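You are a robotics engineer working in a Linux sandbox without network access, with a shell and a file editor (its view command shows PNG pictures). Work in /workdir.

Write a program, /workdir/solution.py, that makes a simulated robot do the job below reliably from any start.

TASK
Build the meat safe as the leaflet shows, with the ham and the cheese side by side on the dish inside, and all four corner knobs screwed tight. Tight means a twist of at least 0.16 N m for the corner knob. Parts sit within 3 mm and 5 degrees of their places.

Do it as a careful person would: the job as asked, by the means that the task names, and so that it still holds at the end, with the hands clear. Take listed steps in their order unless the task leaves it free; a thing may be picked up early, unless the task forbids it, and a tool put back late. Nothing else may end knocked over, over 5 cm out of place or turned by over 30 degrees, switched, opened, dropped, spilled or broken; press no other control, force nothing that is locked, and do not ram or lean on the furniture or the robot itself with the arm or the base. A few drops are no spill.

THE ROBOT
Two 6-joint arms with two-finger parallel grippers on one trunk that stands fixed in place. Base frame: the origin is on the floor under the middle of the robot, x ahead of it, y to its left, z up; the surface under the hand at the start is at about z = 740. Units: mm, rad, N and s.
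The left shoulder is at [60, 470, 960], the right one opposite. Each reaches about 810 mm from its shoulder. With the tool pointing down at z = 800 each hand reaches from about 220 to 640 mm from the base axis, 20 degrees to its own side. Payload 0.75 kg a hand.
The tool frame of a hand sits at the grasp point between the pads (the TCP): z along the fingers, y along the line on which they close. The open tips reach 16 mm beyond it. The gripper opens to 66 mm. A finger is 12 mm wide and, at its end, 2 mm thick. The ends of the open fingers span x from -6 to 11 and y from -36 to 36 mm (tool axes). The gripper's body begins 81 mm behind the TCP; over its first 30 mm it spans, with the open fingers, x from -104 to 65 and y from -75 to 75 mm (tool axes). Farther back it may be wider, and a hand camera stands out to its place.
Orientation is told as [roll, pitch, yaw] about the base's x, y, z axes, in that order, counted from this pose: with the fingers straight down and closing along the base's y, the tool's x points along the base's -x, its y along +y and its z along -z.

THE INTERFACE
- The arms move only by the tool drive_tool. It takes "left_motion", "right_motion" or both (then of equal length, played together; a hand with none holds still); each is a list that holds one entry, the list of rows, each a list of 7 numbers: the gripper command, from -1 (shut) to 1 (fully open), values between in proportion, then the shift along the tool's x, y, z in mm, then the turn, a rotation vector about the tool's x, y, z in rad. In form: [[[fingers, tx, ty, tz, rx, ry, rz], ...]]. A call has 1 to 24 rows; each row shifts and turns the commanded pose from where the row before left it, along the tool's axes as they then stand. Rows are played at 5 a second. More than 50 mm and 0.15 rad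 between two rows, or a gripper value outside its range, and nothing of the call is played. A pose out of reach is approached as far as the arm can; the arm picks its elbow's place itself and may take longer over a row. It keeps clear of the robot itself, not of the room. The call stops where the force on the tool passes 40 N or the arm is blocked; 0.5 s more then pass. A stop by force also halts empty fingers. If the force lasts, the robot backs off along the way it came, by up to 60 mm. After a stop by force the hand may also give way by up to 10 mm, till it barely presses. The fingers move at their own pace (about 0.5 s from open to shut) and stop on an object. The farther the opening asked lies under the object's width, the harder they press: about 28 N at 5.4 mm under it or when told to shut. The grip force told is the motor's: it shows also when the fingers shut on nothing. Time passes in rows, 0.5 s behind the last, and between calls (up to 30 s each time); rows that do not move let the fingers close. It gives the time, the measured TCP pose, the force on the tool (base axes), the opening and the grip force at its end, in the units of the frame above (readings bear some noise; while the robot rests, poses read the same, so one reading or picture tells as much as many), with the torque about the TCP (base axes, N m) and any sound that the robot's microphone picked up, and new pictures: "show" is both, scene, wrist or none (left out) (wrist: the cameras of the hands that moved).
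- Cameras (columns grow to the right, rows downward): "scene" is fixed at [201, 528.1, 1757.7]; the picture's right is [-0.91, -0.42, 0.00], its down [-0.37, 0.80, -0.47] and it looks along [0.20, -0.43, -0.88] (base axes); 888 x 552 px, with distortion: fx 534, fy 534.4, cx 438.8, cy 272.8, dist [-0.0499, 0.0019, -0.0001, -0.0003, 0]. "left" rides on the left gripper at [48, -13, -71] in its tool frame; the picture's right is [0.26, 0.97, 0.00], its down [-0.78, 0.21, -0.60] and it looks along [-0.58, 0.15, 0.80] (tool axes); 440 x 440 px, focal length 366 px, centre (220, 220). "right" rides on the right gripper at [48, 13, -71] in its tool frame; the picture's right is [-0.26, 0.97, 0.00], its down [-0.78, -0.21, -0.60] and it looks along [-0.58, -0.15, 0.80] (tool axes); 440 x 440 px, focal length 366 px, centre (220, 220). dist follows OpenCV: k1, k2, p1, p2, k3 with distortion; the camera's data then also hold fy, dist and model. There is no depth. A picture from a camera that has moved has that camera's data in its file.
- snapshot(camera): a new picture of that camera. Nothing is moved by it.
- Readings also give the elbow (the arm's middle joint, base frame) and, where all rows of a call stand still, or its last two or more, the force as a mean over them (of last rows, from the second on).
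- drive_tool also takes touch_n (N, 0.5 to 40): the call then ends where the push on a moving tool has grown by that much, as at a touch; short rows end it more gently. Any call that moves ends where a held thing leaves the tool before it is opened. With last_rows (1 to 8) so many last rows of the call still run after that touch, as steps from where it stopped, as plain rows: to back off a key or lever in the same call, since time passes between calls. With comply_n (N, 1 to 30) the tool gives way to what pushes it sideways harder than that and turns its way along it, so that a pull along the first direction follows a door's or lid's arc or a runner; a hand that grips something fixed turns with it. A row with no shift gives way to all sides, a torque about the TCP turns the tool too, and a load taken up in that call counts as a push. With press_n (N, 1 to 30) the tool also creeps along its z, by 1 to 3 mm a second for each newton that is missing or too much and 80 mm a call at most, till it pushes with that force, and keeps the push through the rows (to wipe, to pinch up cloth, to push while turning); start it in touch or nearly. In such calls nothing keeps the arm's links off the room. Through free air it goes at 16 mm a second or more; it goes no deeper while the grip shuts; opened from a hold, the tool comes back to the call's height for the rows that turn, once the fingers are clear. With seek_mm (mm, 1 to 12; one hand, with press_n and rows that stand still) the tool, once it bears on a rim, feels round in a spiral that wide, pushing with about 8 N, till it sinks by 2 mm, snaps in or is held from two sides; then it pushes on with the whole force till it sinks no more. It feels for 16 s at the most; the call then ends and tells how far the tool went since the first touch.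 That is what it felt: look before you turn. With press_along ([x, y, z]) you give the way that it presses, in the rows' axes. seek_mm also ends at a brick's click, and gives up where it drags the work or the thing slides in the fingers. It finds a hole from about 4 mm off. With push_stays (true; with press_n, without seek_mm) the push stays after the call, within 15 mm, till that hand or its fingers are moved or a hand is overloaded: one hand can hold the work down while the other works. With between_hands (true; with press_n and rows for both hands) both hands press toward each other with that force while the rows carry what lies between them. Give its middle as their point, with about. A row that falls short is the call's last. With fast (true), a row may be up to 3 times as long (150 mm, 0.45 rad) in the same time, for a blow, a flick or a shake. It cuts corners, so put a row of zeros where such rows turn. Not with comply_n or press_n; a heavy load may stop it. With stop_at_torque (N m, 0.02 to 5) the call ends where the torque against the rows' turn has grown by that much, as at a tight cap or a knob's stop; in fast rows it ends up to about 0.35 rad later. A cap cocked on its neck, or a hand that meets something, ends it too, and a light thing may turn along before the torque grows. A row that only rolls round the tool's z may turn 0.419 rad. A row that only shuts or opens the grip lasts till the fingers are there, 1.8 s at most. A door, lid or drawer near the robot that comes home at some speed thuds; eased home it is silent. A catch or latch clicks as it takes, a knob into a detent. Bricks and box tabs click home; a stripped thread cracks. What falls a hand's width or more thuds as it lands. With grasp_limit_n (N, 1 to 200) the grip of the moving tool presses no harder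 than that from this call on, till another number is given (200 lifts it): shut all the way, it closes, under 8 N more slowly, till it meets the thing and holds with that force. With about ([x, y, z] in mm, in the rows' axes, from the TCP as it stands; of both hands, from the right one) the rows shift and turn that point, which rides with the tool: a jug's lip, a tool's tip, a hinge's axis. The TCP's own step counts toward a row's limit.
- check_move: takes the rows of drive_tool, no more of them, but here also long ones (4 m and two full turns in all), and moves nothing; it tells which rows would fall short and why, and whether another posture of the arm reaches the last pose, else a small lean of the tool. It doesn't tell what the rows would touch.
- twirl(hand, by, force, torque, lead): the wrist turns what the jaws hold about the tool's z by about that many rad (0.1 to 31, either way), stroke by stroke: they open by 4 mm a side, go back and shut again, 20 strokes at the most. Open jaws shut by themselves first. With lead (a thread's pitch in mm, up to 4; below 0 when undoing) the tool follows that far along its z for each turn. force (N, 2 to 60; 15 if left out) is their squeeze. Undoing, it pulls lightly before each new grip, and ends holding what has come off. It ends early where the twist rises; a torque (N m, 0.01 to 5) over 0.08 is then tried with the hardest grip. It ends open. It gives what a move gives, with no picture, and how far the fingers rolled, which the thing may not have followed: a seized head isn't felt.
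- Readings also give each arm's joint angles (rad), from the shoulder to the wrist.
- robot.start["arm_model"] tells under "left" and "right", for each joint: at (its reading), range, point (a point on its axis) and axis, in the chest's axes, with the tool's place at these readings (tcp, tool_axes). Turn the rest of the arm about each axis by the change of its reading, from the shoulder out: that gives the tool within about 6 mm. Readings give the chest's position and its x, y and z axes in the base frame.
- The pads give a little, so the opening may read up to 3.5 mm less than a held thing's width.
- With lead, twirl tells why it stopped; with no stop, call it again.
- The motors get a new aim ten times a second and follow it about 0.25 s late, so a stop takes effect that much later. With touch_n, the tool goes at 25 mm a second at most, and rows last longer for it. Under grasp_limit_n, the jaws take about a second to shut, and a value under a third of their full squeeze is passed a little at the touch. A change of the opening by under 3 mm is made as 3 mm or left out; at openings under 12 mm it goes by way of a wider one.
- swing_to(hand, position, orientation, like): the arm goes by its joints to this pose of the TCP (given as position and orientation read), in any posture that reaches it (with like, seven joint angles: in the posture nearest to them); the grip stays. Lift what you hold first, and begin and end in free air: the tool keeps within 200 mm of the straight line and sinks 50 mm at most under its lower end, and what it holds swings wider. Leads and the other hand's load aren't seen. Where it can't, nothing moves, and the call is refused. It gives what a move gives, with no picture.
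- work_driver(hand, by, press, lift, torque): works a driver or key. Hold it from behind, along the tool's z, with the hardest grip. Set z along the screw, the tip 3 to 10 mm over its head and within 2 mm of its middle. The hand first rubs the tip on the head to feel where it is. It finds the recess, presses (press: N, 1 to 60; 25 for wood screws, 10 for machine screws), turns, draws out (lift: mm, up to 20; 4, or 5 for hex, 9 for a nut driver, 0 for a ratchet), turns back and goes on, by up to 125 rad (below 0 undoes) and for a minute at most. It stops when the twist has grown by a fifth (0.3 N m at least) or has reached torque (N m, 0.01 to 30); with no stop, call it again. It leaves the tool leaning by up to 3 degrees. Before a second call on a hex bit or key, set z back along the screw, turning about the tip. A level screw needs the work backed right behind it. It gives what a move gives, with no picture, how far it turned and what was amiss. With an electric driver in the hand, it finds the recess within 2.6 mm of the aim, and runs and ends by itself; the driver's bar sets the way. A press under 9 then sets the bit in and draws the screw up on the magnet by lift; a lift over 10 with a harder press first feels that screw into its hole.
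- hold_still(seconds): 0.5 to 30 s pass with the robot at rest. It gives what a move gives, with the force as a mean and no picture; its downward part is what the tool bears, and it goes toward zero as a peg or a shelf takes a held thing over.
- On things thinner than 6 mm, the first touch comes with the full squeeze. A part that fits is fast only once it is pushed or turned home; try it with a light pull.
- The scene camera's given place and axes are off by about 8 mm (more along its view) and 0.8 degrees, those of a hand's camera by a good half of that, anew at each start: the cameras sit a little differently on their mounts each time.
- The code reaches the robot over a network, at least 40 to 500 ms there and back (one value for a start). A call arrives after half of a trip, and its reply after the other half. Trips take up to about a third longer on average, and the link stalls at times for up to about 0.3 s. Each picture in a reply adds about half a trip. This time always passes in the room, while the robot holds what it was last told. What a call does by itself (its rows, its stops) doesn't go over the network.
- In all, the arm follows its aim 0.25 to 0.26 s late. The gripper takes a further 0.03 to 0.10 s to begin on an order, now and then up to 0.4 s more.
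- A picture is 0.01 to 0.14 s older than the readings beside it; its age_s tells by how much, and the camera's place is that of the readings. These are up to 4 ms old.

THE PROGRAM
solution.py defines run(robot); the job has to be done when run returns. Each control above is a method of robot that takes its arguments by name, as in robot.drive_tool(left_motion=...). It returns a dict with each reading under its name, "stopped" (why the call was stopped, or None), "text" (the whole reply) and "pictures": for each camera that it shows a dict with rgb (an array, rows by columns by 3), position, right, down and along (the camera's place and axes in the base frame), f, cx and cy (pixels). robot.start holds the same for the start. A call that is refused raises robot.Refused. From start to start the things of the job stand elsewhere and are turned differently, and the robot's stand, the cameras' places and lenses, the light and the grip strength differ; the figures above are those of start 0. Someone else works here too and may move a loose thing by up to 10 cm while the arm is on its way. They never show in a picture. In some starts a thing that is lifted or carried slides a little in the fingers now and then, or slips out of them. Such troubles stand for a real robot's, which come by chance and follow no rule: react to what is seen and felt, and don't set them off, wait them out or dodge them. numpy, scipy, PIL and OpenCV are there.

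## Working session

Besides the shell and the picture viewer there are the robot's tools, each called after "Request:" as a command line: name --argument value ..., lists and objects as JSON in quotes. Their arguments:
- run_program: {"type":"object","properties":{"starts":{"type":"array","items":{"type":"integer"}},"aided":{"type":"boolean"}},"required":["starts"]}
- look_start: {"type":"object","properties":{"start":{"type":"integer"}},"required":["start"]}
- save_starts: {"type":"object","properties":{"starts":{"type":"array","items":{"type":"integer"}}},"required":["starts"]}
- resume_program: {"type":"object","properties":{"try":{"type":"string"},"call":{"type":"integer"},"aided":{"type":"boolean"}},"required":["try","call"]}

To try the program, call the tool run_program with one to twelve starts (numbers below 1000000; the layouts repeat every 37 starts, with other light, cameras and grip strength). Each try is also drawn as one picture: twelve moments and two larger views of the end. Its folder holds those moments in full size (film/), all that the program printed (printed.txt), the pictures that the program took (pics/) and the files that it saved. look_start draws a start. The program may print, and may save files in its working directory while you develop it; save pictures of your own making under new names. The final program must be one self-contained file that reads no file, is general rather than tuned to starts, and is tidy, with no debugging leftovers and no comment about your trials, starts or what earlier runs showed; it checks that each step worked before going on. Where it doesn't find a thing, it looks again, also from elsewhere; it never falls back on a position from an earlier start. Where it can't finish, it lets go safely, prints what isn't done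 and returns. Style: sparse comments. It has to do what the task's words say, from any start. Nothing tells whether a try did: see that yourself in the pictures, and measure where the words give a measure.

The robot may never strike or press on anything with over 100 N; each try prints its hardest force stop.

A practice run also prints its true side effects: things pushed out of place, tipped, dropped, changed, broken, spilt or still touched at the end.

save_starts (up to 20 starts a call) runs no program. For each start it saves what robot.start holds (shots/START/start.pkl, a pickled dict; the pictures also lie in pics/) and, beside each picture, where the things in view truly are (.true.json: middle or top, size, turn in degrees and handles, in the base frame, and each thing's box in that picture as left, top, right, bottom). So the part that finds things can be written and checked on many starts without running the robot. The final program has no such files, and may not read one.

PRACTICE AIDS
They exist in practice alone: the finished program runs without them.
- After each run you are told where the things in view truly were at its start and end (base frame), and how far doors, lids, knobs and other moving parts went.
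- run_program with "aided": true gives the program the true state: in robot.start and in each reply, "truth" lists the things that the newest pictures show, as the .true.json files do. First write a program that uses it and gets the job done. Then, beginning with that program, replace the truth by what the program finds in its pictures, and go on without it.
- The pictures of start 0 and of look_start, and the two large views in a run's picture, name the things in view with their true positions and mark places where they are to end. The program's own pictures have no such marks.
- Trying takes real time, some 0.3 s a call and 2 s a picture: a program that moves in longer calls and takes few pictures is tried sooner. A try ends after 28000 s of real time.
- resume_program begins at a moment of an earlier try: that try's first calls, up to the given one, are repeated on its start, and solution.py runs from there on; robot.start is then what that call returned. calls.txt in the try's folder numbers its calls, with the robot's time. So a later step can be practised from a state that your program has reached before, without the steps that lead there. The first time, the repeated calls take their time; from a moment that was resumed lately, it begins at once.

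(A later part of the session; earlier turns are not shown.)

```bash
cd /workdir; cat src/75_plan.py src/80_handle.py
```

```text
# ---------------------------------------------------------------- choosing grasps

DETOUR_COST = 3.0
HOVER = 18.0
Plan = collections.namedtuple("Plan", "cost thing arm grasp seat second meeting", defaults=[None] * 6)


class Seat:
    """A place on a support, with a fit that begins depth above it. It follows the posts that guide the part, if any."""

    def __init__(self, support, place, depth=0.0, guides=()):
        self.support, self.place, self.depth, self.guides = support, place, depth, guides

    def goal(self):
        T = self.support.T if self.support else np.eye(4)
        if self.guides:
            tops = apply(inv(T), [apply(post.T, (0, 0, POST_HEIGHT)) for post in self.guides])[:, :2]
            homes = CORNERS[norm(tops[:, None] - CORNERS, axis=2).argmin(1)]
            turn = np.angle(np.vdot((homes - homes.mean(0)) @ (1, 1j), (tops - tops.mean(0)) @ (1, 1j)))
            T = T @ flat(*tops.mean(0), 0, turn) @ flat(*-homes.mean(0), 0)
        return T @ self.place


def behind(tool, distance=60.0):
    """The tool drawn back in the plane of its fingers, but never much less steeply than 60 degrees."""
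    tilt = np.arctan2(tool[2, 0], -tool[2, 2])
    return tool @ pose(rot_y(np.clip(tilt, -0.55, 0.55) - tilt) @ (0, 0, -distance))


def strain(arm, shape, tool, rise, opening, obstacles):
    """How awkward it is to come to this grasp from behind and to raise it; infinite where it can't be done."""
    cost, postures = 0.0, []
    for T in (raised(tool, rise), tool, behind(tool)):
        postures.append(arm.joints(T, 0.06))
        if postures[-1] is None or np.abs(postures[-1] - postures[0]).max() > 1.1:
            return np.inf
    for q, width in zip(postures, (shape.width, opening, opening)):
        body = arm.body(q, width)
        room = gap(body[:6], obstacles, 25)
        tips = gap(body[6:], obstacles, 8) if room >= 5 else -np.inf
        if tips < -2:
            return np.inf
        limits = np.minimum(q - LOW, HIGH - q)[2:]
        cost = max(cost, (25 - room) / 15 + (8 - tips) / 10 + 10 * (tips < 0.3) + 2 * np.clip(0.45 - limits, 0, 1).sum())
    return cost


def hands_apart(shape, first, second):
    if norm(first[:3, 3] - second[:3, 3]) < 30 or first[:3, 2] @ second[:3, 2] > 0.8:
        return False
    body = np.concatenate([GRIPPER, fingers(shape.opening)])
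    return all(gap(moved(a, body), moved(b, body), 6) > 5
               for a, b in ((first, second), (behind(first), second), (first, behind(second))))


def meeting_place(shape, giver, first, taker, second, obstacles):
    """Where in mid-air a part can change hands, and at what cost."""
    best = np.inf, None
    for x, y, z, yaw in itertools.product((340, 400, 280), (0, 70, -70), (880, 950), ALL_ROUND):
        T, cost = flat(x, y, z, yaw), abs(y) / 200 + abs(x - 340) / 200 + (z - 880) / 200
        q = giver.joints(T @ first, 0.2) if cost < best[0] else None
        p = taker.joints(T @ second, 0.2) if q is not None else None
        if p is not None and gap(moved(T, shape.solid), obstacles) > ROOM:
            if gap(giver.body(q)[:1], taker.body(p)) > 30 and gap(giver.body(q), taker.body(p)[:1]) > 30:
                cost += sum(strain(arm, shape, T @ G, 0, shape.opening, obstacles) for arm, G in ((giver, first), (taker, second)))
                best = min(best, (cost, T), key=lambda b: b[0])
    return best


def best_plan(rig, thing, seats, limit=np.inf, handover=False):
    """The easiest way to bring the thing to one of the seats, by one hand or from hand to hand."""
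    shape, obstacles = thing.shape, rig.scenery(thing)
    best, picks, goals = Plan(limit), [], {seat: seat.goal() for seat in seats}
    options = [(arm, Grasp(0.0, inv(thing.grip), None)) for arm in rig.arms if arm.held is thing] or \
              [(arm, grasp) for grasp in shape.grasps for arm in rig.free_arms()]

    def placing(arm, grasp, seat):
        return strain(arm, shape, goals[seat] @ grasp.pose, seat.depth + HOVER, shape.width + 8, obstacles)

    for arm, grasp in options:
        cost = grasp.cost
        if cost < best.cost and arm.held is not thing:
            cost += strain(arm, shape, thing.T @ grasp.entry, shape.rise, shape.opening, obstacles)
        if cost < best.cost:
            picks.append((cost, arm, grasp))
            plans = [Plan(cost + placing(arm, grasp, seat), thing, arm, grasp, seat) for seat in seats]
            best = min([best] + plans, key=lambda p: p.cost)
    if not handover or not picks:
        return best
    spare = best.cost - DETOUR_COST - min(p[0] for p in picks)
    places = [(grasp.cost + placing(arm, grasp, seat), arm, grasp, seat) for grasp in shape.grasps if grasp.cost < spare
              for arm in rig.free_arms() if any(p[1] is not arm for p in picks) for seat in seats]
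    pairs = [Plan(a + b + DETOUR_COST, thing, giver, first, seat, second) for a, giver, first in picks
             for b, taker, second, seat in places if taker is not giver and a + b + DETOUR_COST < best.cost]
    pairs = (p for p in sorted(pairs, key=lambda p: p.cost) if p.cost < best.cost and hands_apart(shape, p.grasp.pose, p.second.pose))
    for pair in itertools.islice(pairs, 25):
        cost, T = meeting_place(shape, pair.arm, pair.grasp.pose, rig.other(pair.arm), pair.second.pose, obstacles)
        best = min(best, pair._replace(cost=pair.cost + cost / 2, meeting=T), key=lambda p: p.cost)
    return best


def choose(rig, things, seats, stopovers=(), handover=False):
    """The best plan for any of the things; it may end at a stopover from where the rest is easy."""
    best = Plan(np.inf)
    for thing in things:
        best = min(best, best_plan(rig, thing, seats, best.cost, handover), key=lambda p: p.cost)
    for stop, thing in itertools.product(stopovers, things):
        if best.cost > DETOUR_COST:
            first = best_plan(rig, thing, [stop], best.cost - DETOUR_COST)
            if first.arm:
                ghost = Thing(thing.name, thing.shape, stop.goal())
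                rig.world[rig.world.index(thing)] = ghost
                holders = [(arm, arm.held) for arm in rig.arms]
                first.arm.held = None
                rest = best_plan(rig, ghost, seats, best.cost - DETOUR_COST - first.cost)
                rig.world[rig.world.index(ghost)] = thing
                for arm, held in holders:
                    arm.held = held
                if rest.arm:
                    best = first._replace(cost=first.cost + rest.cost + DETOUR_COST)
    return best


# ---------------------------------------------------------------- taking and putting

def misfit(thing, goal):
    """How far the thing's foot is from its place: across, upward (mm) and by its turn (rad)."""
    off = untwist(inv(goal) @ thing.T)
    turn = lean_of(inv(goal) @ thing.T) if thing.shape.round else norm(off[3:])
    return norm(off[:2]), (apply(thing.T, thing.shape.tips) - apply(goal, thing.shape.tips))[:, 2].max(), turn


class Hands(Bench):
    """Takes parts, passes them from hand to hand and sets them in place."""

    def reach(self, arm, T):
        q = arm.joints(T, -0.02)
        if q is None:
            raise Again(f"the {arm.side} arm cannot reach {T[:3, 3].round()}")
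        return q

    def go(self, arm, T):
        """Brings the tool to T, with the idle hand out of its way."""
        other, q = self.other(arm), self.reach(arm, T)
        if not other.held and (gap(arm.body(q), other.body(), 110) < 110 or self.route(arm, q) is None):
            self.park(other)
        self.travel(arm, q)

    def creep(self, arm, T, step=4.0, free=True):
        """Comes to T in short closed-loop steps."""
        start = arm.tool()
        count = int(norm(untwist(inv(start) @ T) * (1, 1, 1, 100, 100, 100)) / step) + 1
        for k in range(1, count + 1):
            arm.follow([self.reach(arm, blend(start, T, k / count))], free=free)

    def refind(self, thing, views):
        """Refines the place of a thing that stands free, if the newest view still shows it there."""
        before = thing.T
        share = fit(views[-1:], [resting([thing], 3, 0.04, height=0.7)], self.world, WIDE)[0]
        gone, thing.T = share < 0.42 and thing.shown >= 12, before
        note(f'   refind {thing.name} {[v.index for v in views]} share {share:.2f} of {thing.shown}', end=' ')
        if gone:
            raise Again(f"the {thing.name} is not where it was", thing)
        fit(views, [resting([thing], 3, 0.04, height=0.7)], self.world, WIDE)
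        note('moved', deg(inv(before) @ thing.T))

    def study(self, views, thing, sigma, frame, starts, seat=None):
        """Fits the thing from several starts, together with its seat's support; gives the share of its edges found."""
        group = [t for t in self.group(seat.support) if t is not thing] if seat and seat.support else []
        riders = [t for t in group[1:] if t not in self.posts + [self.frame]]
        first, best = {t: t.T for t in [thing] + group}, (-1.0, None)
        for start in starts:
            for t in first:
                t.T = first[t]
            thing.T = frame @ twist(start) @ inv(frame) @ thing.T
            freedoms = [Freedom([thing], sigma, frame)]
            if group:
                freedoms += [resting(group, 1.5, 0.01, height=0.1)]
                freedoms += [Freedom([post], (0.4, 0.4, 0.1, 0.003, 0.003, 0.015)) for post in seat.guides]
            share = fit(views, freedoms, self.world, WIDE, FAIR if seat else STEADY, riders)[0]
            if share > best[0] + 0.02:
                best = share, {t: t.T for t in first}
            if share > 0.82:
                break
        found, shown = sum(t.found for t in group), sum(t.shown for t in group)
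        there = shown < 60 or found > 0.3 * shown
        for t, T in (best[1] if best[0] > 0.4 and there else first).items():
            t.T = T
        note(f'   study {thing.name} {[v.index for v in views]} share {best[0]:.2f} of {thing.shown} moved', deg(inv(frame) @ thing.T @ inv(first[thing]) @ frame), *[f'{t.name} {t.found}/{t.shown} {deg(inv(first[t]) @ t.T)[[0, 1, 5]]}' for t in group[:1] + list(seat.guides if seat else [])])
        if not there:
            raise Again(f"the {seat.support.name} is not where it was", seat.support)
        return best[0]

    def measure(self, arm, views, seat=None):
        """Finds how the held thing lies in the fingers."""
        slides = [(x, 0, z, 0, turn, 0) for x, z, turn in ((0, 0, 0), (0, 4, 0), (0, 0, 0.05), (0, 0, -0.05), (4, 0, 0), (-4, 0, 0),
                                                          (0, 8, 0), (0, -4, 0), (0, 0, 0.12), (0, 0, -0.12))]
        sigma = np.array([4, 1.2, 4, 0.025, 0.06, 0.025]) * np.repeat([1, arm.held.shape.wobble], 3)
        share = self.study(views, arm.held, sigma, arm.tool(), [s for s in slides if abs(s[4]) <= 2 * sigma[4]], seat)
        arm.held.grip = inv(arm.tool()) @ arm.held.T
        return share

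    def take_hold(self, arm, thing, grasp, entry):
        """Shuts the fingers on the thing, which squares itself to the pads."""
        shape = thing.shape
        arm.jaws(0, shape.force, rest=10 if shape.force < 8 else 6)
        note(f'   shut {arm.width:.1f} miss', deg(inv(thing.T @ entry) @ arm.tool()))
        if not max(shape.width - 4.5, 1.2) < arm.width < shape.width + 3:
            arm.jaws(shape.opening)
            arm.move(behind(arm.tool()), step=12)
            raise Again(f"the {thing.name} was not between the fingers", thing)
        off = untwist(inv(thing.T @ entry) @ arm.tool()) * (1, 0, 1, 0, 1, 0)
        thing.grip, thing.on = inv(grasp @ twist(off)), None
        arm.held = thing

    def pick(self, plan):
        arm, thing, entry = plan.arm, plan.thing, plan.grasp.entry
        arm.opening = thing.shape.opening
        self.go(arm, behind(thing.T @ entry))
        views = []
        for back in (34, 13):
            views.append(self.look(arm))
            self.refind(thing, views)
            arm.move(behind(thing.T @ entry, back), step=8)
        self.refind(thing, views + [self.look(arm)])
        self.creep(arm, thing.T @ entry)
        self.take_hold(arm, thing, plan.grasp.pose, entry)
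        start = arm.tool()
        arm.move(raised(start, 16), step=4, free=False)
        arm.move(raised(start, thing.shape.rise), step=8)
        self.measure(arm, [self.look(arm)])

    def hand_over(self, plan):
        giver, taker, thing, second = plan.arm, self.other(plan.arm), plan.thing, plan.second.pose
        self.go(giver, plan.meeting @ inv(thing.grip))
        taker.opening = thing.shape.opening
        self.travel(taker, self.reach(taker, behind(thing.T @ second)))
        views = [self.look(taker), self.look(giver)]
        self.measure(giver, views)
        taker.move(behind(thing.T @ second, 30), step=10)
        self.measure(giver, views + [self.look(taker)])
        taker.move(behind(thing.T @ second, 12), step=6)
        self.creep(taker, thing.T @ second)
        self.take_hold(taker, thing, second, second)
        giver.held = None
        giver.jaws(thing.shape.opening, rest=4)
        giver.move(behind(giver.tool()), step=8, free=False)
        self.measure(taker, [self.look(taker), self.look(giver)])

    def lower(self, arm, goal, height, free=False):
        """One step to height above goal; gives how far above that the held thing stays, and its worst miss across."""
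        thing = arm.held
        arm.follow([self.reach(arm, raised(goal, height) @ inv(thing.grip))], free=free)
        miss = apply(thing.T, thing.shape.tips) - apply(goal, thing.shape.tips)
        note(f'{height:.0f}:{miss[:, 2].mean() - height:+.1f}({norm(miss[:, :2], axis=1).max():.1f})', end=' ')
        return miss[:, 2].mean() - height, norm(miss[:, :2], axis=1).max()

    def insert(self, arm, goal, depth):
        """Lines the held thing up and lowers it into its fit; False where it comes to a stop short of its place."""
        self.lower(arm, goal, depth + 9, free=True)
        blocked = 0
        for step in range(9):
            short, across = self.lower(arm, goal, depth + max(4, 6 - step), free=not blocked)
            blocked = (blocked + 1) * (short > 2.5)
            if blocked == 3:
                return False
            if step and across < 0.75 + 0.1 * step:
                break
        for height in (depth - 3.5, depth - 4.5) if depth > 5 else ():
            if height + self.lower(arm, goal, height)[0] < depth - 2:
                break
        else:
            if depth > 5:
                note(arm.force)
                return False
            height = 4
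        while height > -2:
            height = max(-2, height - np.clip(height / 4, 4, 12))
            short = self.lower(arm, goal, height)[0]
            if short > 7 or height + short < 0.8:
                break
        note(arm.force)
        return height + short < 2.8

    def let_go(self, arm):
        thing, arm.held = arm.held, None
        arm.jaws(thing.shape.width + 10, rest=4)
        start = arm.tool()
        arm.move(behind(start, 20), step=5, free=False)
        arm.move(behind(start), step=14)

    def sits(self, thing, seat, views):
        """Whether the views show the thing in its seat. A fit leaves it little play, so that is tried first."""
        believed, tight = thing.T, 0.0
        if seat.depth:
            thing.T = seat.goal()
            tight = self.study(views, thing, (0.7, 0.7, 0.3, 0.003, 0.003, 0.015), thing.T, [np.zeros(6)], seat)
            believed, thing.T = thing.T, believed
        share = self.study(views, thing, np.array([2, 2, 2, 0.025, 0.025, 0.03]) * np.repeat([1, thing.shape.wobble], 3), thing.T, [np.zeros(6)], seat)
        if tight > max(share - 0.06, 0.4):
            thing.T, share = believed, tight
        across, up, turn = misfit(thing, seat.goal())
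        note(f'   sits? across {across:.1f} up {up:.1f} turn {57 * turn:.1f}')
        return share > 0.4 and across < (4 if seat.depth else 2.6) and up < 2.4 and turn < rad(4)

    def put(self, arm, seat):
        """Sets the held thing into the seat while the other hand watches, and lets go once it is seen to sit."""
        thing, other, tips = arm.held, self.other(arm), arm.held.shape.tips
        hover = lambda: raised(seat.goal(), seat.depth + HOVER) @ inv(thing.grip)
        self.go(arm, hover())
        last = seat.goal() @ inv(thing.grip)
        arm.reserved = np.concatenate([arm.body(self.reach(arm, T), thing.shape.opening) for T in (last, behind(last))])
        watched = []
        for attempt in range(12):
            if attempt % 4 == 0:
                points = np.vstack([apply(thing.T, tips), apply(raised(seat.goal(), seat.depth + 1), tips)])
                watched = self.observe([other], points, 170 + 0.6 * np.ptp(points, axis=0).max(), 0.6, 2, watched[-1:])
                self.measure(arm, watched + [self.look(arm)], seat)
            elif attempt % 2 == 0:
                self.measure(arm, [self.look(other), self.look(arm)], seat)
            search = rot_z(2.4 * attempt)[:, 0] * (attempt % 2) * min(0.25 * (attempt - 1), 1.6)
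            note('   try', attempt, end=' ')
            if self.insert(arm, shifted(seat.goal(), search), seat.depth):
                down = self.sits(thing, seat, [self.look(other), self.look(arm)])
                thing.grip = inv(arm.tool()) @ thing.T
                if down:
                    break
            arm.move(raised(arm.tool(), seat.depth + 12 - misfit(thing, seat.goal())[1]), step=5, free=False)
        else:
            raise Again(f"the {thing.name} does not go in")
        self.let_go(arm)
        arm.reserved, thing.on = boxes(), seat.support
        return self.sits(thing, seat, [self.look(arm), self.look(other)])

    def withdraw(self, arm):
        """Brings a hand back into free air after a trouble, with its load if it still has it."""
        arm.reserved = boxes()
        self.call("hold_still", seconds=0.5)
        if arm.held and abs(arm.width - arm.held.shape.width + 1) > min(4, arm.held.shape.width / 2):
            thing, arm.held = arm.held, None
            thing.T = flat(*thing.T[:2, 3], TABLE + thing.shape.foot, yaw_of(thing.T))
        arm.sync()
        for way in (raised(arm.tool(), 25), behind(arm.tool(), 40))[::1 if arm.held else -1]:
            if gap(arm.body(), self.obstacles(arm)) < 12 and arm.line(arm.q, way, 8):
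                arm.move(way, step=8, free=False)
                break

    def locate(self, thing):
        """Searches for a thing that is not where it was, together with what it stands on or bears."""
        group = self.group(thing.on or thing)
        seen = group if group[0] is not self.base else [self.frame] if self.frame in group else [self.base]
        turns, step = [0] if thing.shape.round else rad(np.arange(-60, 61, 6)), 4 if thing in self.knobs else 6
        centre = np.mean([t.T[:2, 3] for t in seen], axis=0)
        views = self.find(seen, centre, 130, rad(np.arange(-30, 31, 5)) if len(group) > 1 else turns, step, 340,
                          riders=[t for t in group if t not in seen])
        if thing not in seen + [self.base]:
            self.find([thing], thing.T[:2, 3], 25, turns, step, 250, views)
        note('   located', thing.name, show(thing.T))

    def clearings(self, thing):
        """Free places on the table on the way from the thing to the nearer shoulder."""
        way = min((arm.shoulder - thing.T[:3, 3] for arm in self.arms), key=norm)
        ahead, others = np.arctan2(way[1], way[0]), solid(t for t in self.world if t is not thing)
        places = [flat(*thing.T[:2, 3] + far * rot_z(ahead + aside)[:2, 0], TABLE + thing.shape.foot, yaw)
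                  for far in (50, 110, 170) for aside in (0, 0.7, -0.7) for yaw in ALL_ROUND[::2]]
        return [Seat(None, T) for T in places if T[0, 3] > self.base.T[0, 3] and gap(moved(T, thing.shape.solid), others) > 15]

    def install(self, things, seats, stopovers=lambda: (), handover=False):
        """Brings one of the things to one of the seats, and tells which."""
        for _ in range(10):
            plan = choose(self, things, seats, stopovers(), handover)
            if not plan.arm and things[0].on is None:
                plan = choose(self, things[:1], seats, self.clearings(things[0]))
            if not plan.arm:
                raise Failed(f"the {things[0].name} is out of reach")
            note('PLAN', plan.thing.name, plan.arm.side, round(plan.cost, 1), 'tilt', round(57 * np.arccos(-plan.grasp.pose[2, 2])), plan.grasp.pose[:3, 3], 'lean' * (not np.allclose(plan.grasp.pose, plan.grasp.pose if plan.grasp.entry is None else plan.grasp.entry)), 'handover' if plan.second else '', 'stopover' * (plan.seat not in seats), 'call', CALLS[0])
            thing, arm = plan.thing, plan.arm
            things = [thing]
            try:
                if not arm.held:
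                    self.pick(plan)
                if plan.second:
                    self.hand_over(plan)
                    arm = self.other(arm)
                if self.put(arm, plan.seat) and plan.seat in seats:
                    return thing
            except Again as trouble:
                note('TROUBLE', trouble)
                for arm in self.arms:
                    self.withdraw(arm)
                if all(arm.held is not (trouble.lost or thing) for arm in self.arms):
                    self.locate(trouble.lost or thing)
        raise Failed(f"the {things[0].name} is not in its place")
```

```bash
cd /workdir; cat src/85_job.py; wc runs/030_*/log.txt
```

```text
# ---------------------------------------------------------------- the job

Sweep = collections.namedtuple("Sweep", "gain arm tilt first ahead last")


def on_knob(foot, heading, tilt):
    """The tool's pose with its pads on a knob."""
    return hand(foot + (KNOB_GRIP + tilt) * UP, heading, tilt) @ pose((0, 0, -7))


class Job(Hands):
    """The leaflet's steps. Places are given in the base's axes: x to the robot's left, y toward the robot."""

    def __init__(self, robot):
        super().__init__(robot)
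        self.corners, self.sides, self.capped = {}, {}, {}

    def set_dish(self):
        self.install([self.dish], [Seat(self.base, flat(0, 0, -RECESS, a), RECESS) for a in QUARTERS[::2]])

    def set_ham(self):
        spots = lambda x, *turns: [Seat(self.base, flat(x, 0, 0, a + turn)) for a in QUARTERS[::2] for turn in turns]
        self.install([self.ham], spots(35, 0), lambda: spots(-35, 0) + spots(-15, 0, 0.5, -0.5, 1, -1, np.pi / 2))

    def set_cheese(self):
        self.install([self.cheese], [Seat(self.base, flat(-35.5, 0, 0, a)) for a in ALL_ROUND])

    def set_post(self, corner):
        def stopovers():
            holes = [(self.base, flat(x, y, 0)) for x, y in CORNERS] + [(self.post_rack, flat(x, 0, RACK_TOP)) for x in POST_ROW]
            return [Seat(support, T @ flat(0, 0, 0, a), TENON) for support, T in holes for a in QUARTERS
                    if min(norm((support.T @ T - post.T)[:2, 3]) for post in self.posts) > 20]

        loose = [post for post in self.posts if post not in self.corners.values()]
        seat = Seat(self.base, flat(*CORNERS[corner], 0, np.pi + QUARTERS[corner]), TENON)
        self.corners[corner] = self.install(loose, [seat], stopovers)

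    def set_panel(self, side):
        middle, guides = (CORNERS[side] + CORNERS[side - 1]) / 2, [self.corners[side], self.corners[(side - 1) % 4]]
        loose = [panel for panel in self.panels[side % 2::2] if panel not in self.sides.values()]
        seats = [Seat(self.base, flat(*middle, 0, QUARTERS[side] + a), POST_HEIGHT, guides) for a in QUARTERS[1::2]]
        self.sides[side] = self.install(loose, seats, handover=True)

    def set_frame(self):
        self.install([self.frame], [Seat(self.base, flat(0, 0, POST_HEIGHT + BOARD, a), STUD, self.posts) for a in QUARTERS[::2]])

    def sweep(self, knob):
        """The arm, tilt and span of headings with which the knob is turned in the fewest strokes."""
        foot, obstacles, options = knob.T[:3, 3], self.scenery(knob), []
        for arm, tilt in itertools.product(self.arms, np.arange(7) * 0.15):
            def workable(heading):
                low, high = (arm.joints(raised(on_knob(foot, heading, tilt), z), 0.1) for z in (-THREAD, 3))
                return low is not None and high is not None and gap(arm.body(low)[:6], obstacles, 5) >= 5

            ahead = np.arctan2(*(foot - arm.shoulder)[1::-1])
            ends = [list(itertools.takewhile(workable, ahead + side * np.arange(0, 2.85, 0.1))) for side in (1, -1)]
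            if all(ends) and arm.joints(behind(on_knob(foot, ahead, tilt), 30), 0.03) is not None:
                gain = (ends[0][-1] - ends[1][-1]) * (1 - 0.6 * tilt) - norm(foot - arm.shoulder) / 1000
                options.append(Sweep(gain, arm, tilt, ends[0][-1], ahead, ends[1][-1]))
        if not options:
            raise Failed("a corner knob is out of reach")
        return max(options, key=lambda sweep: sweep.gain)

    def orbit(self, sweep, foot, heading, free=True):
        """Swings the tool round the upright axis through foot."""
        arm = sweep.arm
        start = sweep.ahead + wrap(yaw_of(arm.tool() @ flat(0, 0, 0, np.pi / 2)) - np.pi / 2 - sweep.ahead)
        if sweep.tilt:
            headings = np.linspace(start, heading, int(abs(heading - start) / 0.135) + 2)[1:]
            arm.follow([self.reach(arm, on_knob(foot, h, sweep.tilt)) for h in headings], free=free)
        else:
            arm.roll(start - heading)

    def stroke(self, sweep, knob, twists, turn):
        """Grips the knob and turns it by what turn() says, as far as the sweep goes; notes the twists felt."""
        arm, heading = sweep.arm, sweep.first
        grasp = lambda: on_knob(knob.T[:3, 3], heading, sweep.tilt)
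        self.orbit(sweep, knob.T[:3, 3], heading)
        fit([self.look(arm)], [resting([knob], 1.5, 0, height=0.05)], self.world, FINE)
        for _ in range(3):
            if norm((arm.tool() - grasp())[:3, 3]) > 1.7:
                self.creep(arm, grasp())
        arm.jaws(0, rest=4)
        if abs(arm.width - knob.shape.width + 1) > 3:
            raise Again("a corner knob was not between the fingers")
        miss = (arm.tool() - grasp())[:3, 3]
        foot = knob.T[:3, 3] + (miss[2] - PITCH) * UP
        if not sweep.tilt:
            arm.follow([self.reach(arm, raised(arm.tool(), -PITCH))], free=False)
        n = len(twists)
        while turn() and heading - turn() > sweep.last - 0.01 and norm((arm.tool() - grasp())[:2, 3] - miss[:2]) < 3.5:
            heading -= turn()
            self.orbit(sweep, foot, heading, free=False)
            twists.append(arm.twist)
        note('   stroke', np.round(twists[n:], 2), 'miss', miss, 'drift', (arm.tool() - grasp())[:3, 3] - miss, 'grip', LAST['reply'][arm.side + '_gripper_force'])
        knob.T = raised(knob.T, -min(PITCH * (sweep.first - heading) / 2 / np.pi, self.knob_gap(knob)))
        arm.jaws(knob.shape.opening)

    def screw_down(self, sweep, knob):
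        """Spins the knob nearly down, then feels it home; gives the twist that it bears."""
        def gently():
            firm = np.array(twists) > 0.15
            return 0 if firm.sum() > 5 or np.sum(np.array(twists) > 0.28) > 1 else 0.1 if firm[-2:].any() else 0.3

        spin, twists = 2 * np.pi * (self.knob_gap(knob) / PITCH - 0.6), []
        count = int(np.ceil(spin / (sweep.first - sweep.last)))
        for k in range(count):
            self.stroke(sweep, knob, twists, lambda: spin / count * (len(twists) <= k))
            if max(twists, default=0) > 0.2:
                break
        for _ in range(10):
            if gently():
                self.stroke(sweep, knob, twists, gently)
        return np.mean(sorted(twists)[-2:]) - np.median([0.06] + [twist for twist in twists if twist < 0.13])

    def knob_gap(self, knob):
        return apply(inv(self.frame.T), knob.T[:3, 3])[2]

    def tighten(self, knob, seat):
        knob.T = raised(knob.T, THREAD - self.knob_gap(knob))
        for _ in range(5):
            sweep = self.sweep(knob)
            arm, twist, start = sweep.arm, 0.0, on_knob(knob.T[:3, 3], sweep.ahead, sweep.tilt)
            note('SWEEP', arm.side, round(sweep.tilt, 2), round(sweep.first - sweep.last, 1), 'call', CALLS[0])
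            try:
                self.park(self.other(arm))
                arm.opening = knob.shape.opening
                self.go(arm, behind(start, 30))
                fit([self.look(arm)], [resting([knob], 2, 0, height=0.05)], self.world, WIDE)
                arm.move(behind(on_knob(knob.T[:3, 3], sweep.ahead, sweep.tilt), 3), step=6)
                twist = self.screw_down(sweep, knob)
                self.orbit(sweep, knob.T[:3, 3], sweep.ahead)
                arm.move(behind(arm.tool(), 30), step=6)
            except Again as trouble:
                note('TROUBLE', trouble)
                arm.jaws(knob.shape.opening, rest=4)
                self.withdraw(arm)
            views = [self.look(arm)] + self.observe([self.other(arm)], surface([knob]), 230, 0.5)
            if self.study(views, knob, (1, 1, 2, 0.003, 0.003, 0), knob.T, [(0, 0, z, 0, 0, 0) for z in (0, 3, -3, 6)], seat) < 0.4:
                return False
            note('   twist', round(twist, 3), 'gap', round(self.knob_gap(knob), 2))
            if twist > TIGHT + 0.02 and self.knob_gap(knob) < 1.8:
                return True
        raise Failed("a corner knob does not get tight")

    def set_knob(self, corner):
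        def stopovers():
            ledge = [flat(x, y, POST_HEIGHT + BOARD) for x, y in ((-96, 0), (-35, 71), (35, 71), (-35, -71))]
            return [Seat(self.base, T @ flat(0, 0, 0, a)) for T in ledge for a in QUARTERS]

        loose = [knob for knob in self.knobs if knob not in self.capped.values()]
        place = flat(*CORNERS[corner], POST_HEIGHT + BOARD + THREAD)
        seats = [Seat(self.base, place @ flat(0, 0, 0, a), STUD - BOARD - THREAD, [self.corners[corner]]) for a in ALL_ROUND]
        knob = self.install(loose, seats, stopovers)
        if not self.tighten(knob, seats[0]):
            raise Failed("a corner knob is not on its stud")
        self.capped[corner] = knob

    def set_lid(self):
        self.install([self.lid], [Seat(self.base, flat(0, 0, POST_HEIGHT + BOARD, a), 6.0, self.posts) for a in QUARTERS[::2]])
   402   6386  36820 runs/030_start15/log.txt
    90   1140   6451 runs/030_start17/log.txt
   399   6372  36538 runs/030_start22/log.txt
   316   4279  26374 runs/030_start9/log.txt
  1207  18177 106183 total
```

```bash
cd /workdir; cut -c1-210 runs/030_start22/log.txt | grep -v "refind\|^   study\|^   find" | head -220
```

```text
orient [0.69 0.55 0.66 0.78]
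orient [0.41 0.51 0.63 0.51]
orient [0.65 0.54 0.71 0.84]
orient [0.84 0.66 0.52 0.66]
CHECKPOINT survey call 101 cpu 69
PLAN dish left 0.5 tilt 0 [ 0.  48.5 23. ]    call 101
   shut 3.4 miss [-0.09  0.43  1.68 -0.04 -0.15  0.05]
   try 0 12:+0.4(0.4) 9:+0.7(0.6) 8:+0.6(1.0) 7:+0.6(1.6) 7:-1.0(1.2) 7:-1.5(1.4) 7:-1.1(0.7) 0:+3.5(2.0) -2:+5.3(2.0) [-1.1  2.2  8.3]
   try 1 12:-0.9(0.8) 9:+2.7(1.4) 8:+0.4(0.4) 0:+2.9(1.4) -2:+3.6(0.9) [-3.4  2.7  3.8]
   sits? across 1.2 up 3.1 turn 1.7
   try 2 12:+1.3(1.2) 9:+1.8(1.0) 8:+1.4(1.4) 7:-0.2(1.5) 7:-1.9(2.9) 7:+0.5(1.1) 0:+2.1(1.2) -2:+3.8(1.4) [-0.6  1.8  2.9]
   sits? across 1.3 up 2.9 turn 0.8
   try 3 12:-3.3(1.3) 9:+1.4(0.7) 8:+1.9(1.0) 7:+0.5(0.8) 0:+1.2(1.9) -2:+1.1(0.9) [-2.8  3.   2.8]
   sits? across 1.2 up 0.3 turn 0.4
   sits? across 1.2 up 0.1 turn 0.5
CHECKPOINT set_dish call 168 cpu 73
PLAN ham right 4.5 tilt 28 [ 0.  0. 29.]   stopover call 168
   shut 49.0 miss [ 0.25 -0.12  1.36 -0.05  0.01 -0.11]
   try 0 9:-1.0(0.6) 6:-1.6(0.8) 5:-0.8(0.5) 0:+0.2(1.5) [-2.2 -3.6  3.4]
   sits? across 2.1 up 2.2 turn 1.0
   sits? across 1.4 up 2.0 turn 1.4
PLAN ham left 0.5 tilt 0 [ 0.  0. 29.]    call 203
   shut 48.5 miss [ 2.66 -1.63  3.19  0.23  0.48  0.46]
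   try 0 9:-0.2(0.6) 6:-0.1(1.0) 5:-0.1(0.8) 0:+2.1(1.2) -2:+4.1(1.3) [-1.8  2.1  8. ]
   sits? across 2.2 up 2.0 turn 0.7
   sits? across 1.5 up 1.9 turn 1.4
CHECKPOINT set_ham call 238 cpu 87
PLAN cheese right 0.3 tilt 20 [ 0.  0. 27.]    call 238
   shut 54.0 miss [ 0.16 -1.32 -0.47  0.02 -0.11 -0.03]
   try 0 9:+0.2(1.3) 6:-2.5(0.4) 5:-2.0(1.1) 4:-0.9(1.0) 4:-0.7(0.3) 0:+2.9(0.7) -2:+4.6(2.1) [-0.3 -0.1  4.5]
   sits? across 2.6 up 2.5 turn 0.5
   try 1 9:-1.6(1.7) 6:+3.2(1.9) 5:+2.3(1.6) 4:-1.5(2.0) 4:-1.5(2.0) 4:-1.3(1.0) 0:+2.4(1.3) -2:+4.5(2.3) [ 0.7 -1.3  3.1]
   sits? across 2.5 up 2.6 turn 0.5
   try 2 9:-2.6(0.9) 6:+0.4(0.6) 5:+1.6(0.7) 0:+1.9(0.9) -2:+4.0(0.9) [-2.  -5.9  2.7]
   sits? across 0.3 up 2.3 turn 0.3
   sits? across 0.6 up 2.9 turn 0.3
PLAN cheese left 0.3 tilt 0 [ 0.  0. 27.]    call 299
   shut 54.0 miss [-0.06 -0.05  0.45 -0.14  0.02  0.26]
   try 0 9:+0.7(0.7) 6:+1.5(1.1) 5:-0.1(1.5) 4:-0.2(1.6) 4:-0.4(1.5) 4:-0.0(0.3) 0:+1.8(1.1) -2:+2.2(0.8) [0.7 0.1 5.2]
   sits? across 1.8 up 1.4 turn 0.4
   sits? across 1.4 up 0.6 turn 0.6
CHECKPOINT set_cheese call 337 cpu 96
PLAN post left 1.3 tilt 11 [  0.   0. 106.]    call 337
   shut 25.1 miss [ 0.64  0.1   1.69 -0.29  0.32 -0.08]
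   try 0 23:+2.8(3.7) 20:-1.5(0.4) 19:-0.3(0.9) 18:-3.1(1.1) 18:-3.4(1.9) 18:+2.1(1.1) 10:-1.6(1.1) 6:-0.8(0.8) 2:+0.5(1.3) -2:+1.4(0.2) [-0.6 -0.6  6.5]
   sits? across 1.5 up 0.4 turn 0.5
   sits? across 0.3 up 0.4 turn 1.0
CHECKPOINT set_post_2 call 380 cpu 102
PLAN post left 0.0 tilt 0 [  0.   0. 106.]    call 380
   shut 25.5 miss [-1.09 -0.89 -0.6   0.15 -0.12 -0.07]
   try 0 23:-2.1(0.4) 20:-1.8(0.6) 19:-2.0(0.8) 10:-0.8(0.2) 6:-1.4(0.6) 2:+0.2(0.7) -2:+1.4(0.3) [0.1 0.2 6.9]
   sits? across 0.1 up 0.0 turn 0.2
   sits? across 0.2 up 0.3 turn 0.0
CHECKPOINT set_post_3 call 417 cpu 108
PLAN post left 0.0 tilt 0 [  0.   0. 106.]    call 417
   shut 25.1 miss [ 0.61 -1.33  0.74 -0.14  0.02  0.34]
   try 0 23:-1.5(3.3) 20:-0.6(0.8) 19:-0.5(1.1) 18:-0.4(1.4) 18:-0.4(1.4) 18:-0.5(1.3) 18:-0.8(0.8) 10:-1.4(0.2) 6:-0.7(1.0) 2:-1.0(1.0) -2:+1.9(0.5) [ 1.7 -2.4  9.4]
   sits? across 0.5 up 0.3 turn 0.2
   sits? across 0.2 up 0.5 turn 0.3
CHECKPOINT set_post_1 call 458 cpu 113
PLAN post left 0.1 tilt 11 [  0.   0. 106.]    call 458
   shut 25.5 miss [ 1.05 -0.74  1.86  0.02  0.37  0.31]
   try 0 23:-0.5(2.2) 20:-1.9(1.9) 19:-0.7(1.2) 18:-0.6(1.9) 18:+0.1(0.7) 10:+5.9(5.0) 10:+6.9(5.1) [-0.8  1.8 15. ]
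   try 1 23:+1.9(1.2) 20:-0.5(1.0) 19:-0.5(1.2) 18:+1.9(3.4) 18:-1.4(0.8) 10:+5.3(3.3) 10:+6.1(4.6) [-3.6 -0.4 14. ]
   try 2 23:+1.4(1.6) 20:-0.3(1.6) 19:+0.4(0.3) 10:-0.4(0.7) 6:-0.4(0.7) 2:+0.5(0.6) -2:+1.8(1.0) [0.8 0.7 8.1]
   sits? across 0.3 up 0.0 turn 0.2
   sits? across 0.6 up -0.0 turn 0.5
CHECKPOINT set_post_0 call 513 cpu 120
PLAN panel left 0.3 tilt 11 [  0.   0. 118.]    call 513
   shut 4.8 miss [-1.38  0.53 -1.   -0.1  -0.26  0.25]
   try 0 133:-3.2(2.2) 130:-3.1(2.3) 129:+2.1(2.2) 128:+1.5(0.6) 120:-4.4(2.0) 108:-3.7(2.5) 96:-2.0(1.9) 84:-1.0(2.0) 72:-0.7(1.4) 60:-2.6(2.2) 48:-1.6(2.4) 36:-0.6(2.8) 27:-1.4(2.3) 21:-0.4(1.5) 15:-0.1(1.0) 
   sits? across 0.9 up 0.0 turn 0.4
   sits? across 0.3 up -0.0 turn 0.3
CHECKPOINT set_panel_3 call 562 cpu 132
PLAN panel left 0.7 tilt 11 [-13.   0. 118.]    call 562
   shut 4.8 miss [-0.49  0.8   0.6   0.09 -0.1   0.05]
   try 0 133:-4.7(3.1) 130:-2.6(0.9) 129:-0.6(2.5) 128:-0.5(1.7) 128:-3.1(0.8) 120:-7.1(4.6) 108:-3.2(4.0) 96:-2.9(4.8) 84:+0.7(2.8) 72:-0.1(2.3) 60:-0.5(3.0) 48:-0.9(3.0) 36:-1.1(2.2) 27:-0.4(2.5) 21:-0.6(2.6)
   sits? across 0.4 up -0.1 turn 0.6
   sits? across 0.7 up -0.3 turn 0.3
CHECKPOINT set_panel_2 call 616 cpu 141
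PLAN panel left 0.0 tilt 0 [  0.   0. 118.]    call 616
   shut 4.8 miss [ 0.84  0.34  0.8  -0.18  0.12  0.22]
   try 0 133:+0.9(1.8) 130:-0.7(2.1) 129:+2.9(2.0) 128:+0.1(0.9) 120:-0.7(1.0) 108:-1.0(0.8) 96:-0.6(1.2) 84:-0.8(1.1) 72:-0.3(1.1) 60:-0.3(1.6) 48:-0.5(1.3) 36:-0.1(0.8) 27:-0.3(0.9) 21:+0.3(0.6) 15:+0.0(0.6) 
   sits? across 0.2 up -0.2 turn 0.4
   sits? across 0.4 up -0.3 turn 0.1
CHECKPOINT set_panel_0 call 664 cpu 145
PLAN panel left 0.0 tilt 0 [  0.   0. 118.]    call 664
   shut 4.8 miss [ 0.13 -0.    1.03  0.04 -0.03 -0.2 ]
   try 0 133:-2.3(3.0) 130:-2.3(2.0) 129:-1.2(1.6) 128:+0.3(1.9) 128:-0.5(1.4) 128:-0.6(1.8) 128:-0.6(2.0) 128:+0.5(1.8) 128:+0.5(1.1) 120:-1.4(1.1) 108:-1.6(2.0) 96:-2.7(1.8) 84:-1.9(1.6) 72:-1.1(1.8) 60:-0.0(
   sits? across 0.5 up -0.0 turn 0.3
   sits? across 0.4 up 0.1 turn 0.4
CHECKPOINT set_panel_1 call 720 cpu 155
PLAN top frame right 1.7 tilt 20 [  0.  -71.3   7. ]    call 720
   shut 36.5 miss [ 0.47 -0.14 -0.94 -0.09 -0.07 -0.19]
   try 0 33:-10.1(2.3) 30:-2.8(0.4) 29:-1.6(1.4) 28:-3.0(0.8) 20:-8.5(2.6) 15:-2.5(1.3) 11:-7.3(2.0) 7:-0.3(1.0) 3:-2.7(0.9) [ 1.1  1.5 -1.6]
   sits? across 1.1 up 0.6 turn 0.2
   sits? across 0.9 up 0.6 turn 0.1
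CHECKPOINT set_frame call 759 cpu 161
PLAN knob right 4.4 tilt 11 [ 0.   3.  21.5]   stopover call 759
   shut 23.8 miss [-0.07  0.62  0.23 -0.28 -0.11 -0.3 ]
   try 0 9:+1.7(0.8) 6:-1.1(0.8) 5:-1.8(0.7) 0:+0.3(0.3) [2.5 2.8 6.8]
   sits? across 0.8 up 0.6 turn 0.2
   sits? across 0.5 up 0.5 turn 0.2
PLAN knob left 0.4 tilt 11 [-1.15 -2.77 21.5 ]    call 793
   shut 23.4 miss [-0.48 -0.62  2.61 -0.2   0.04 -0.  ]
   try 0 15:+1.7(1.2) 12:+0.3(1.2) 11:-0.6(0.2) 3:+0.3(0.7) -1:+2.2(0.6) -2:+2.6(0.8) [ 0.3 -0.1  8.2]
   sits? across 0.4 up 0.5 turn 0.0
   sits? across 1.2 up 0.4 turn 0.0
SWEEP left 0.0 5.6 call 828
   stroke [0.08] miss [-0.8  -0.77  0.25] drift [ 0.86  0.27 -1.23] grip 32.8
   stroke [0.1] miss [ 0.06  0.89 -0.64] drift [-0.6  -0.19 -1.24] grip 33.1
   stroke [0.09] miss [-0.1  -0.94  0.99] drift [ 1.22  0.96 -1.12] grip 33.1
   stroke [0.08] miss [ 0.14  1.47 -0.59] drift [-0.56 -1.18 -1.02] grip 33.5
   stroke [0.05] miss [ 0.31 -0.07 -0.26] drift [-0.49  0.65 -0.68] grip 33.2
   stroke [0.05] miss [0.67 0.38 0.85] drift [-0.37 -1.46 -0.87] grip 33.0
   stroke [0.07 0.1  0.07 0.09 0.08 0.05 0.06 0.09 0.05 0.1  0.04 0.07 0.1  0.12 0.19 0.19 0.24 0.3  0.31] miss [-0.59 -0.27 -0.96] drift [ 0.35  0.53 -0.07] grip 32.8
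   twist 0.225 gap 0.13
CHECKPOINT set_knob_3 call 908 cpu 182
PLAN knob right 0.9 tilt 20 [ 1.15 -2.77 21.5 ]    call 908
   shut 23.6 miss [-1.32  0.68  1.9  -0.24 -0.29 -0.24]
   try 0 15:-3.1(0.5) 12:+0.0(1.1) 11:-0.8(2.1) 10:+0.2(1.5) 10:+0.5(1.3) 10:+0.7(0.9) 3:+2.1(0.8) 2:+2.8(0.3) [-0.6 -0.8  0.6]
   try 1 15:+0.8(0.9) 12:+0.2(0.7) 11:+3.1(0.2) 3:+1.9(1.0) 2:+2.7(0.7) [-2.1 -3.8 -0.1]
   try 2 15:+2.7(1.3) 12:+1.3(0.6) 11:-3.0(0.6) 3:+1.2(0.3) -1:+1.5(0.7) [0.2 0.8 2.7]
   sits? across 0.3 up 0.2 turn 0.0
   sits? across 0.1 up 0.3 turn 0.0
SWEEP left 0.45 2.2 call 962
   stroke [0.06] miss [-0.84  0.71 -1.19] drift [-0.46 -0.77 -0.33] grip 32.9
   stroke [0.07] miss [ 0.11 -1.06 -5.01] drift [-1.69 -0.1  -0.51] grip 32.7
   stroke [0.08] miss [-0.64  0.41 -1.74] drift [ 0.29 -0.94 -0.53] grip 32.8
   stroke [0.08] miss [-0.25 -0.07 -1.  ] drift [-0.14 -0.81 -0.62] grip 32.7
   stroke [0.05] miss [ 0.03  0.05 -0.52] drift [-1.64 -2.31 -0.36] grip 33.2
   stroke [0.08] miss [ 0.11  0.71 -0.84] drift [-0.65 -3.13 -0.17] grip 32.9
   stroke [0.07] miss [-0.16 -0.25 -0.6 ] drift [-0.53 -1.26 -0.43] grip 33.3
   stroke [0.07] miss [ 0.49  0.03 -0.67] drift [-0.61 -1.78 -0.3 ] grip 33.1
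   stroke [0.1] miss [-0.7   1.51 -2.14] drift [ 1.07 -2.82 -0.2 ] grip 33.2
   stroke [0.06] miss [-0.33  1.36 -1.74] drift [-0.14 -2.97 -0.82] grip 32.7
   stroke [0.06] miss [-0.6  -0.8  -0.97] drift [ 0.5   0.17 -0.3 ] grip 32.5
   stroke [0.05] miss [ 0.43 -0.7   1.28] drift [-2.25 -0.63 -0.36] grip 32.5
   stroke [0.08] miss [-0.02 -0.94  1.21] drift [-0.54 -0.72 -0.21] grip 32.9
   stroke [0.1] miss [0.37 0.41 0.77] drift [-1.15 -2.14 -0.34] grip 32.7
   stroke [0.09] miss [ 0.53 -0.82  1.24] drift [-0.23  0.11 -0.24] grip 33.4
   stroke [0.13] miss [-0.39  0.99 -3.75] drift [ 0.03 -2.09  0.15] grip 32.8
   stroke [0.06 0.11 0.08 0.05 0.06 0.11 0.09] miss [ 0.75 -0.88 -0.06] drift [-1.63 -1.47 -0.33] grip 32.8
   stroke [0.13 0.06 0.09 0.14 0.14 0.17 0.22 0.22 0.3  0.16] miss [ 0.31 -0.15 -0.68] drift [-0.78 -1.3  -0.17] grip 32.8
   stroke [0.26] miss [ 0.67 -1.36  0.07] drift [-0.08  0.16  0.2 ] grip 32.8
   twist 0.21 gap 0.22
CHECKPOINT set_knob_2 call 1108 cpu 197
PLAN knob right 4.2 tilt 51 [-0.  -3.  21.5]    call 1108
   shut 23.4 miss [-0.03 -0.55  0.66  0.12 -0.12 -0.1 ]
   try 0 15:+6.0(1.9) 12:+3.5(1.7) 11:+0.1(0.9) 10:+1.9(1.4) 10:-2.6(0.4) 3:+2.6(0.9) 2:-0.5(0.7) -2:+1.9(0.4) [-0.4  1.5  2.8]
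   sits? across 0.2 up 0.1 turn 0.0
   sits? across 0.2 up 0.5 turn 0.0
SWEEP left 0.0 5.6 call 1149
   stroke [0.01] miss [-0.12 -0.13 -0.96] drift [ 0.4  -0.26 -1.14] grip 32.4
   stroke [0.1] miss [ 0.24  0.44 -1.55] drift [-0.16 -0.62 -0.85] grip 33.0
   stroke [0.03] miss [ 2.03 -3.79  2.45] drift [ 1.31  1.24 -1.08] grip 32.8
   stroke [0.06] miss [ 0.16 -0.38  0.25] drift [ 0.78  0.69 -0.72] grip 32.9
   stroke [0.07] miss [0.84 0.75 0.48] drift [-0.81 -0.32 -1.  ] grip 33.4
   stroke [0.05] miss [-0.1   0.95 -0.19] drift [-0.32 -0.79 -0.76] grip 33.4
   stroke [0.07 0.06 0.03 0.09 0.08 0.08 0.07 0.06 0.08 0.09 0.06 0.01 0.09 0.13 0.14 0.22 0.28 0.3  0.39] miss [ 0.41 -0.51  0.52] drift [-0.06  0.48 -0.7 ] grip 33.1
   twist 0.28 gap -0.06
CHECKPOINT set_knob_0 call 1233 cpu 211
PLAN knob right 0.5 tilt 11 [ 2.12 -2.12 21.5 ]    call 1233
   shut 23.6 miss [-0.36  0.44  0.76 -0.14  0.22 -0.43]
   try 0 15:+0.9(1.5) 12:+0.8(1.6) 11:+1.0(0.3) 3:+0.9(1.1) -1:+1.4(1.0) [0.3 0.8 5.4]
   sits? across 0.2 up 0.2 turn 0.0
   sits? across 0.3 up 0.2 turn 0.0
SWEEP left 0.0 5.6 call 1268
   stroke [0.07] miss [ 0.21  0.82 -0.3 ] drift [-1.15 -1.02 -0.97] grip 33.2
   stroke [0.02] miss [-0.66 -2.03 -0.17] drift [ 2.13  0.42 -0.94] grip 32.9
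   stroke [0.09] miss [ 0.17 -0.42  1.12] drift [ 0.02  1.14 -0.72] grip 32.8
   stroke [0.07] miss [ 0.41 -1.7  -0.19] drift [ 0.45  1.18 -1.02] grip 33.6
   stroke [0.06] miss [ 0.1  -0.39  1.63] drift [ 0.51 -0.54 -1.1 ] grip 32.9
   stroke [0.07] miss [-0.23  1.47 -2.08] drift [-1.17  0.71 -0.66] grip 32.9
   stroke [0.08 0.07 0.08 0.07 0.09 0.07 0.08 0.07 0.07 0.07 0.06 0.05 0.08 0.13 0.19 0.2  0.22 0.29 0.35] miss [ 0.34 -0.52  1.8 ] drift [ 0.75 -0.75 -0.53] grip 33.2
   twist 0.25 gap 0.04
CHECKPOINT set_knob_1 call 1356 cpu 219
PLAN lid right 0.9 tilt 34 [ 0.   0.  28.5]    call 1356
   shut 21.5 miss [-0.13 -0.38  0.85 -0.06  0.   -0.13]
   try 0 15:-2.7(0.7) 12:-5.8(1.5) 11:-4.4(1.2) 10:-2.3(1.8) 10:-3.0(2.2) 10:-2.1(1.5) 10:+1.9(1.0) 2:+2.0(0.3) 2:-0.4(0.5) -2:+2.4(0.3) [-4.7 -6.7 -0.4]
   sits? across 0.2 up -0.8 turn 0.2
   sits? across 0.1 up -1.0 turn 0.2
CHECKPOINT set_lid call 1398 cpu 229
```

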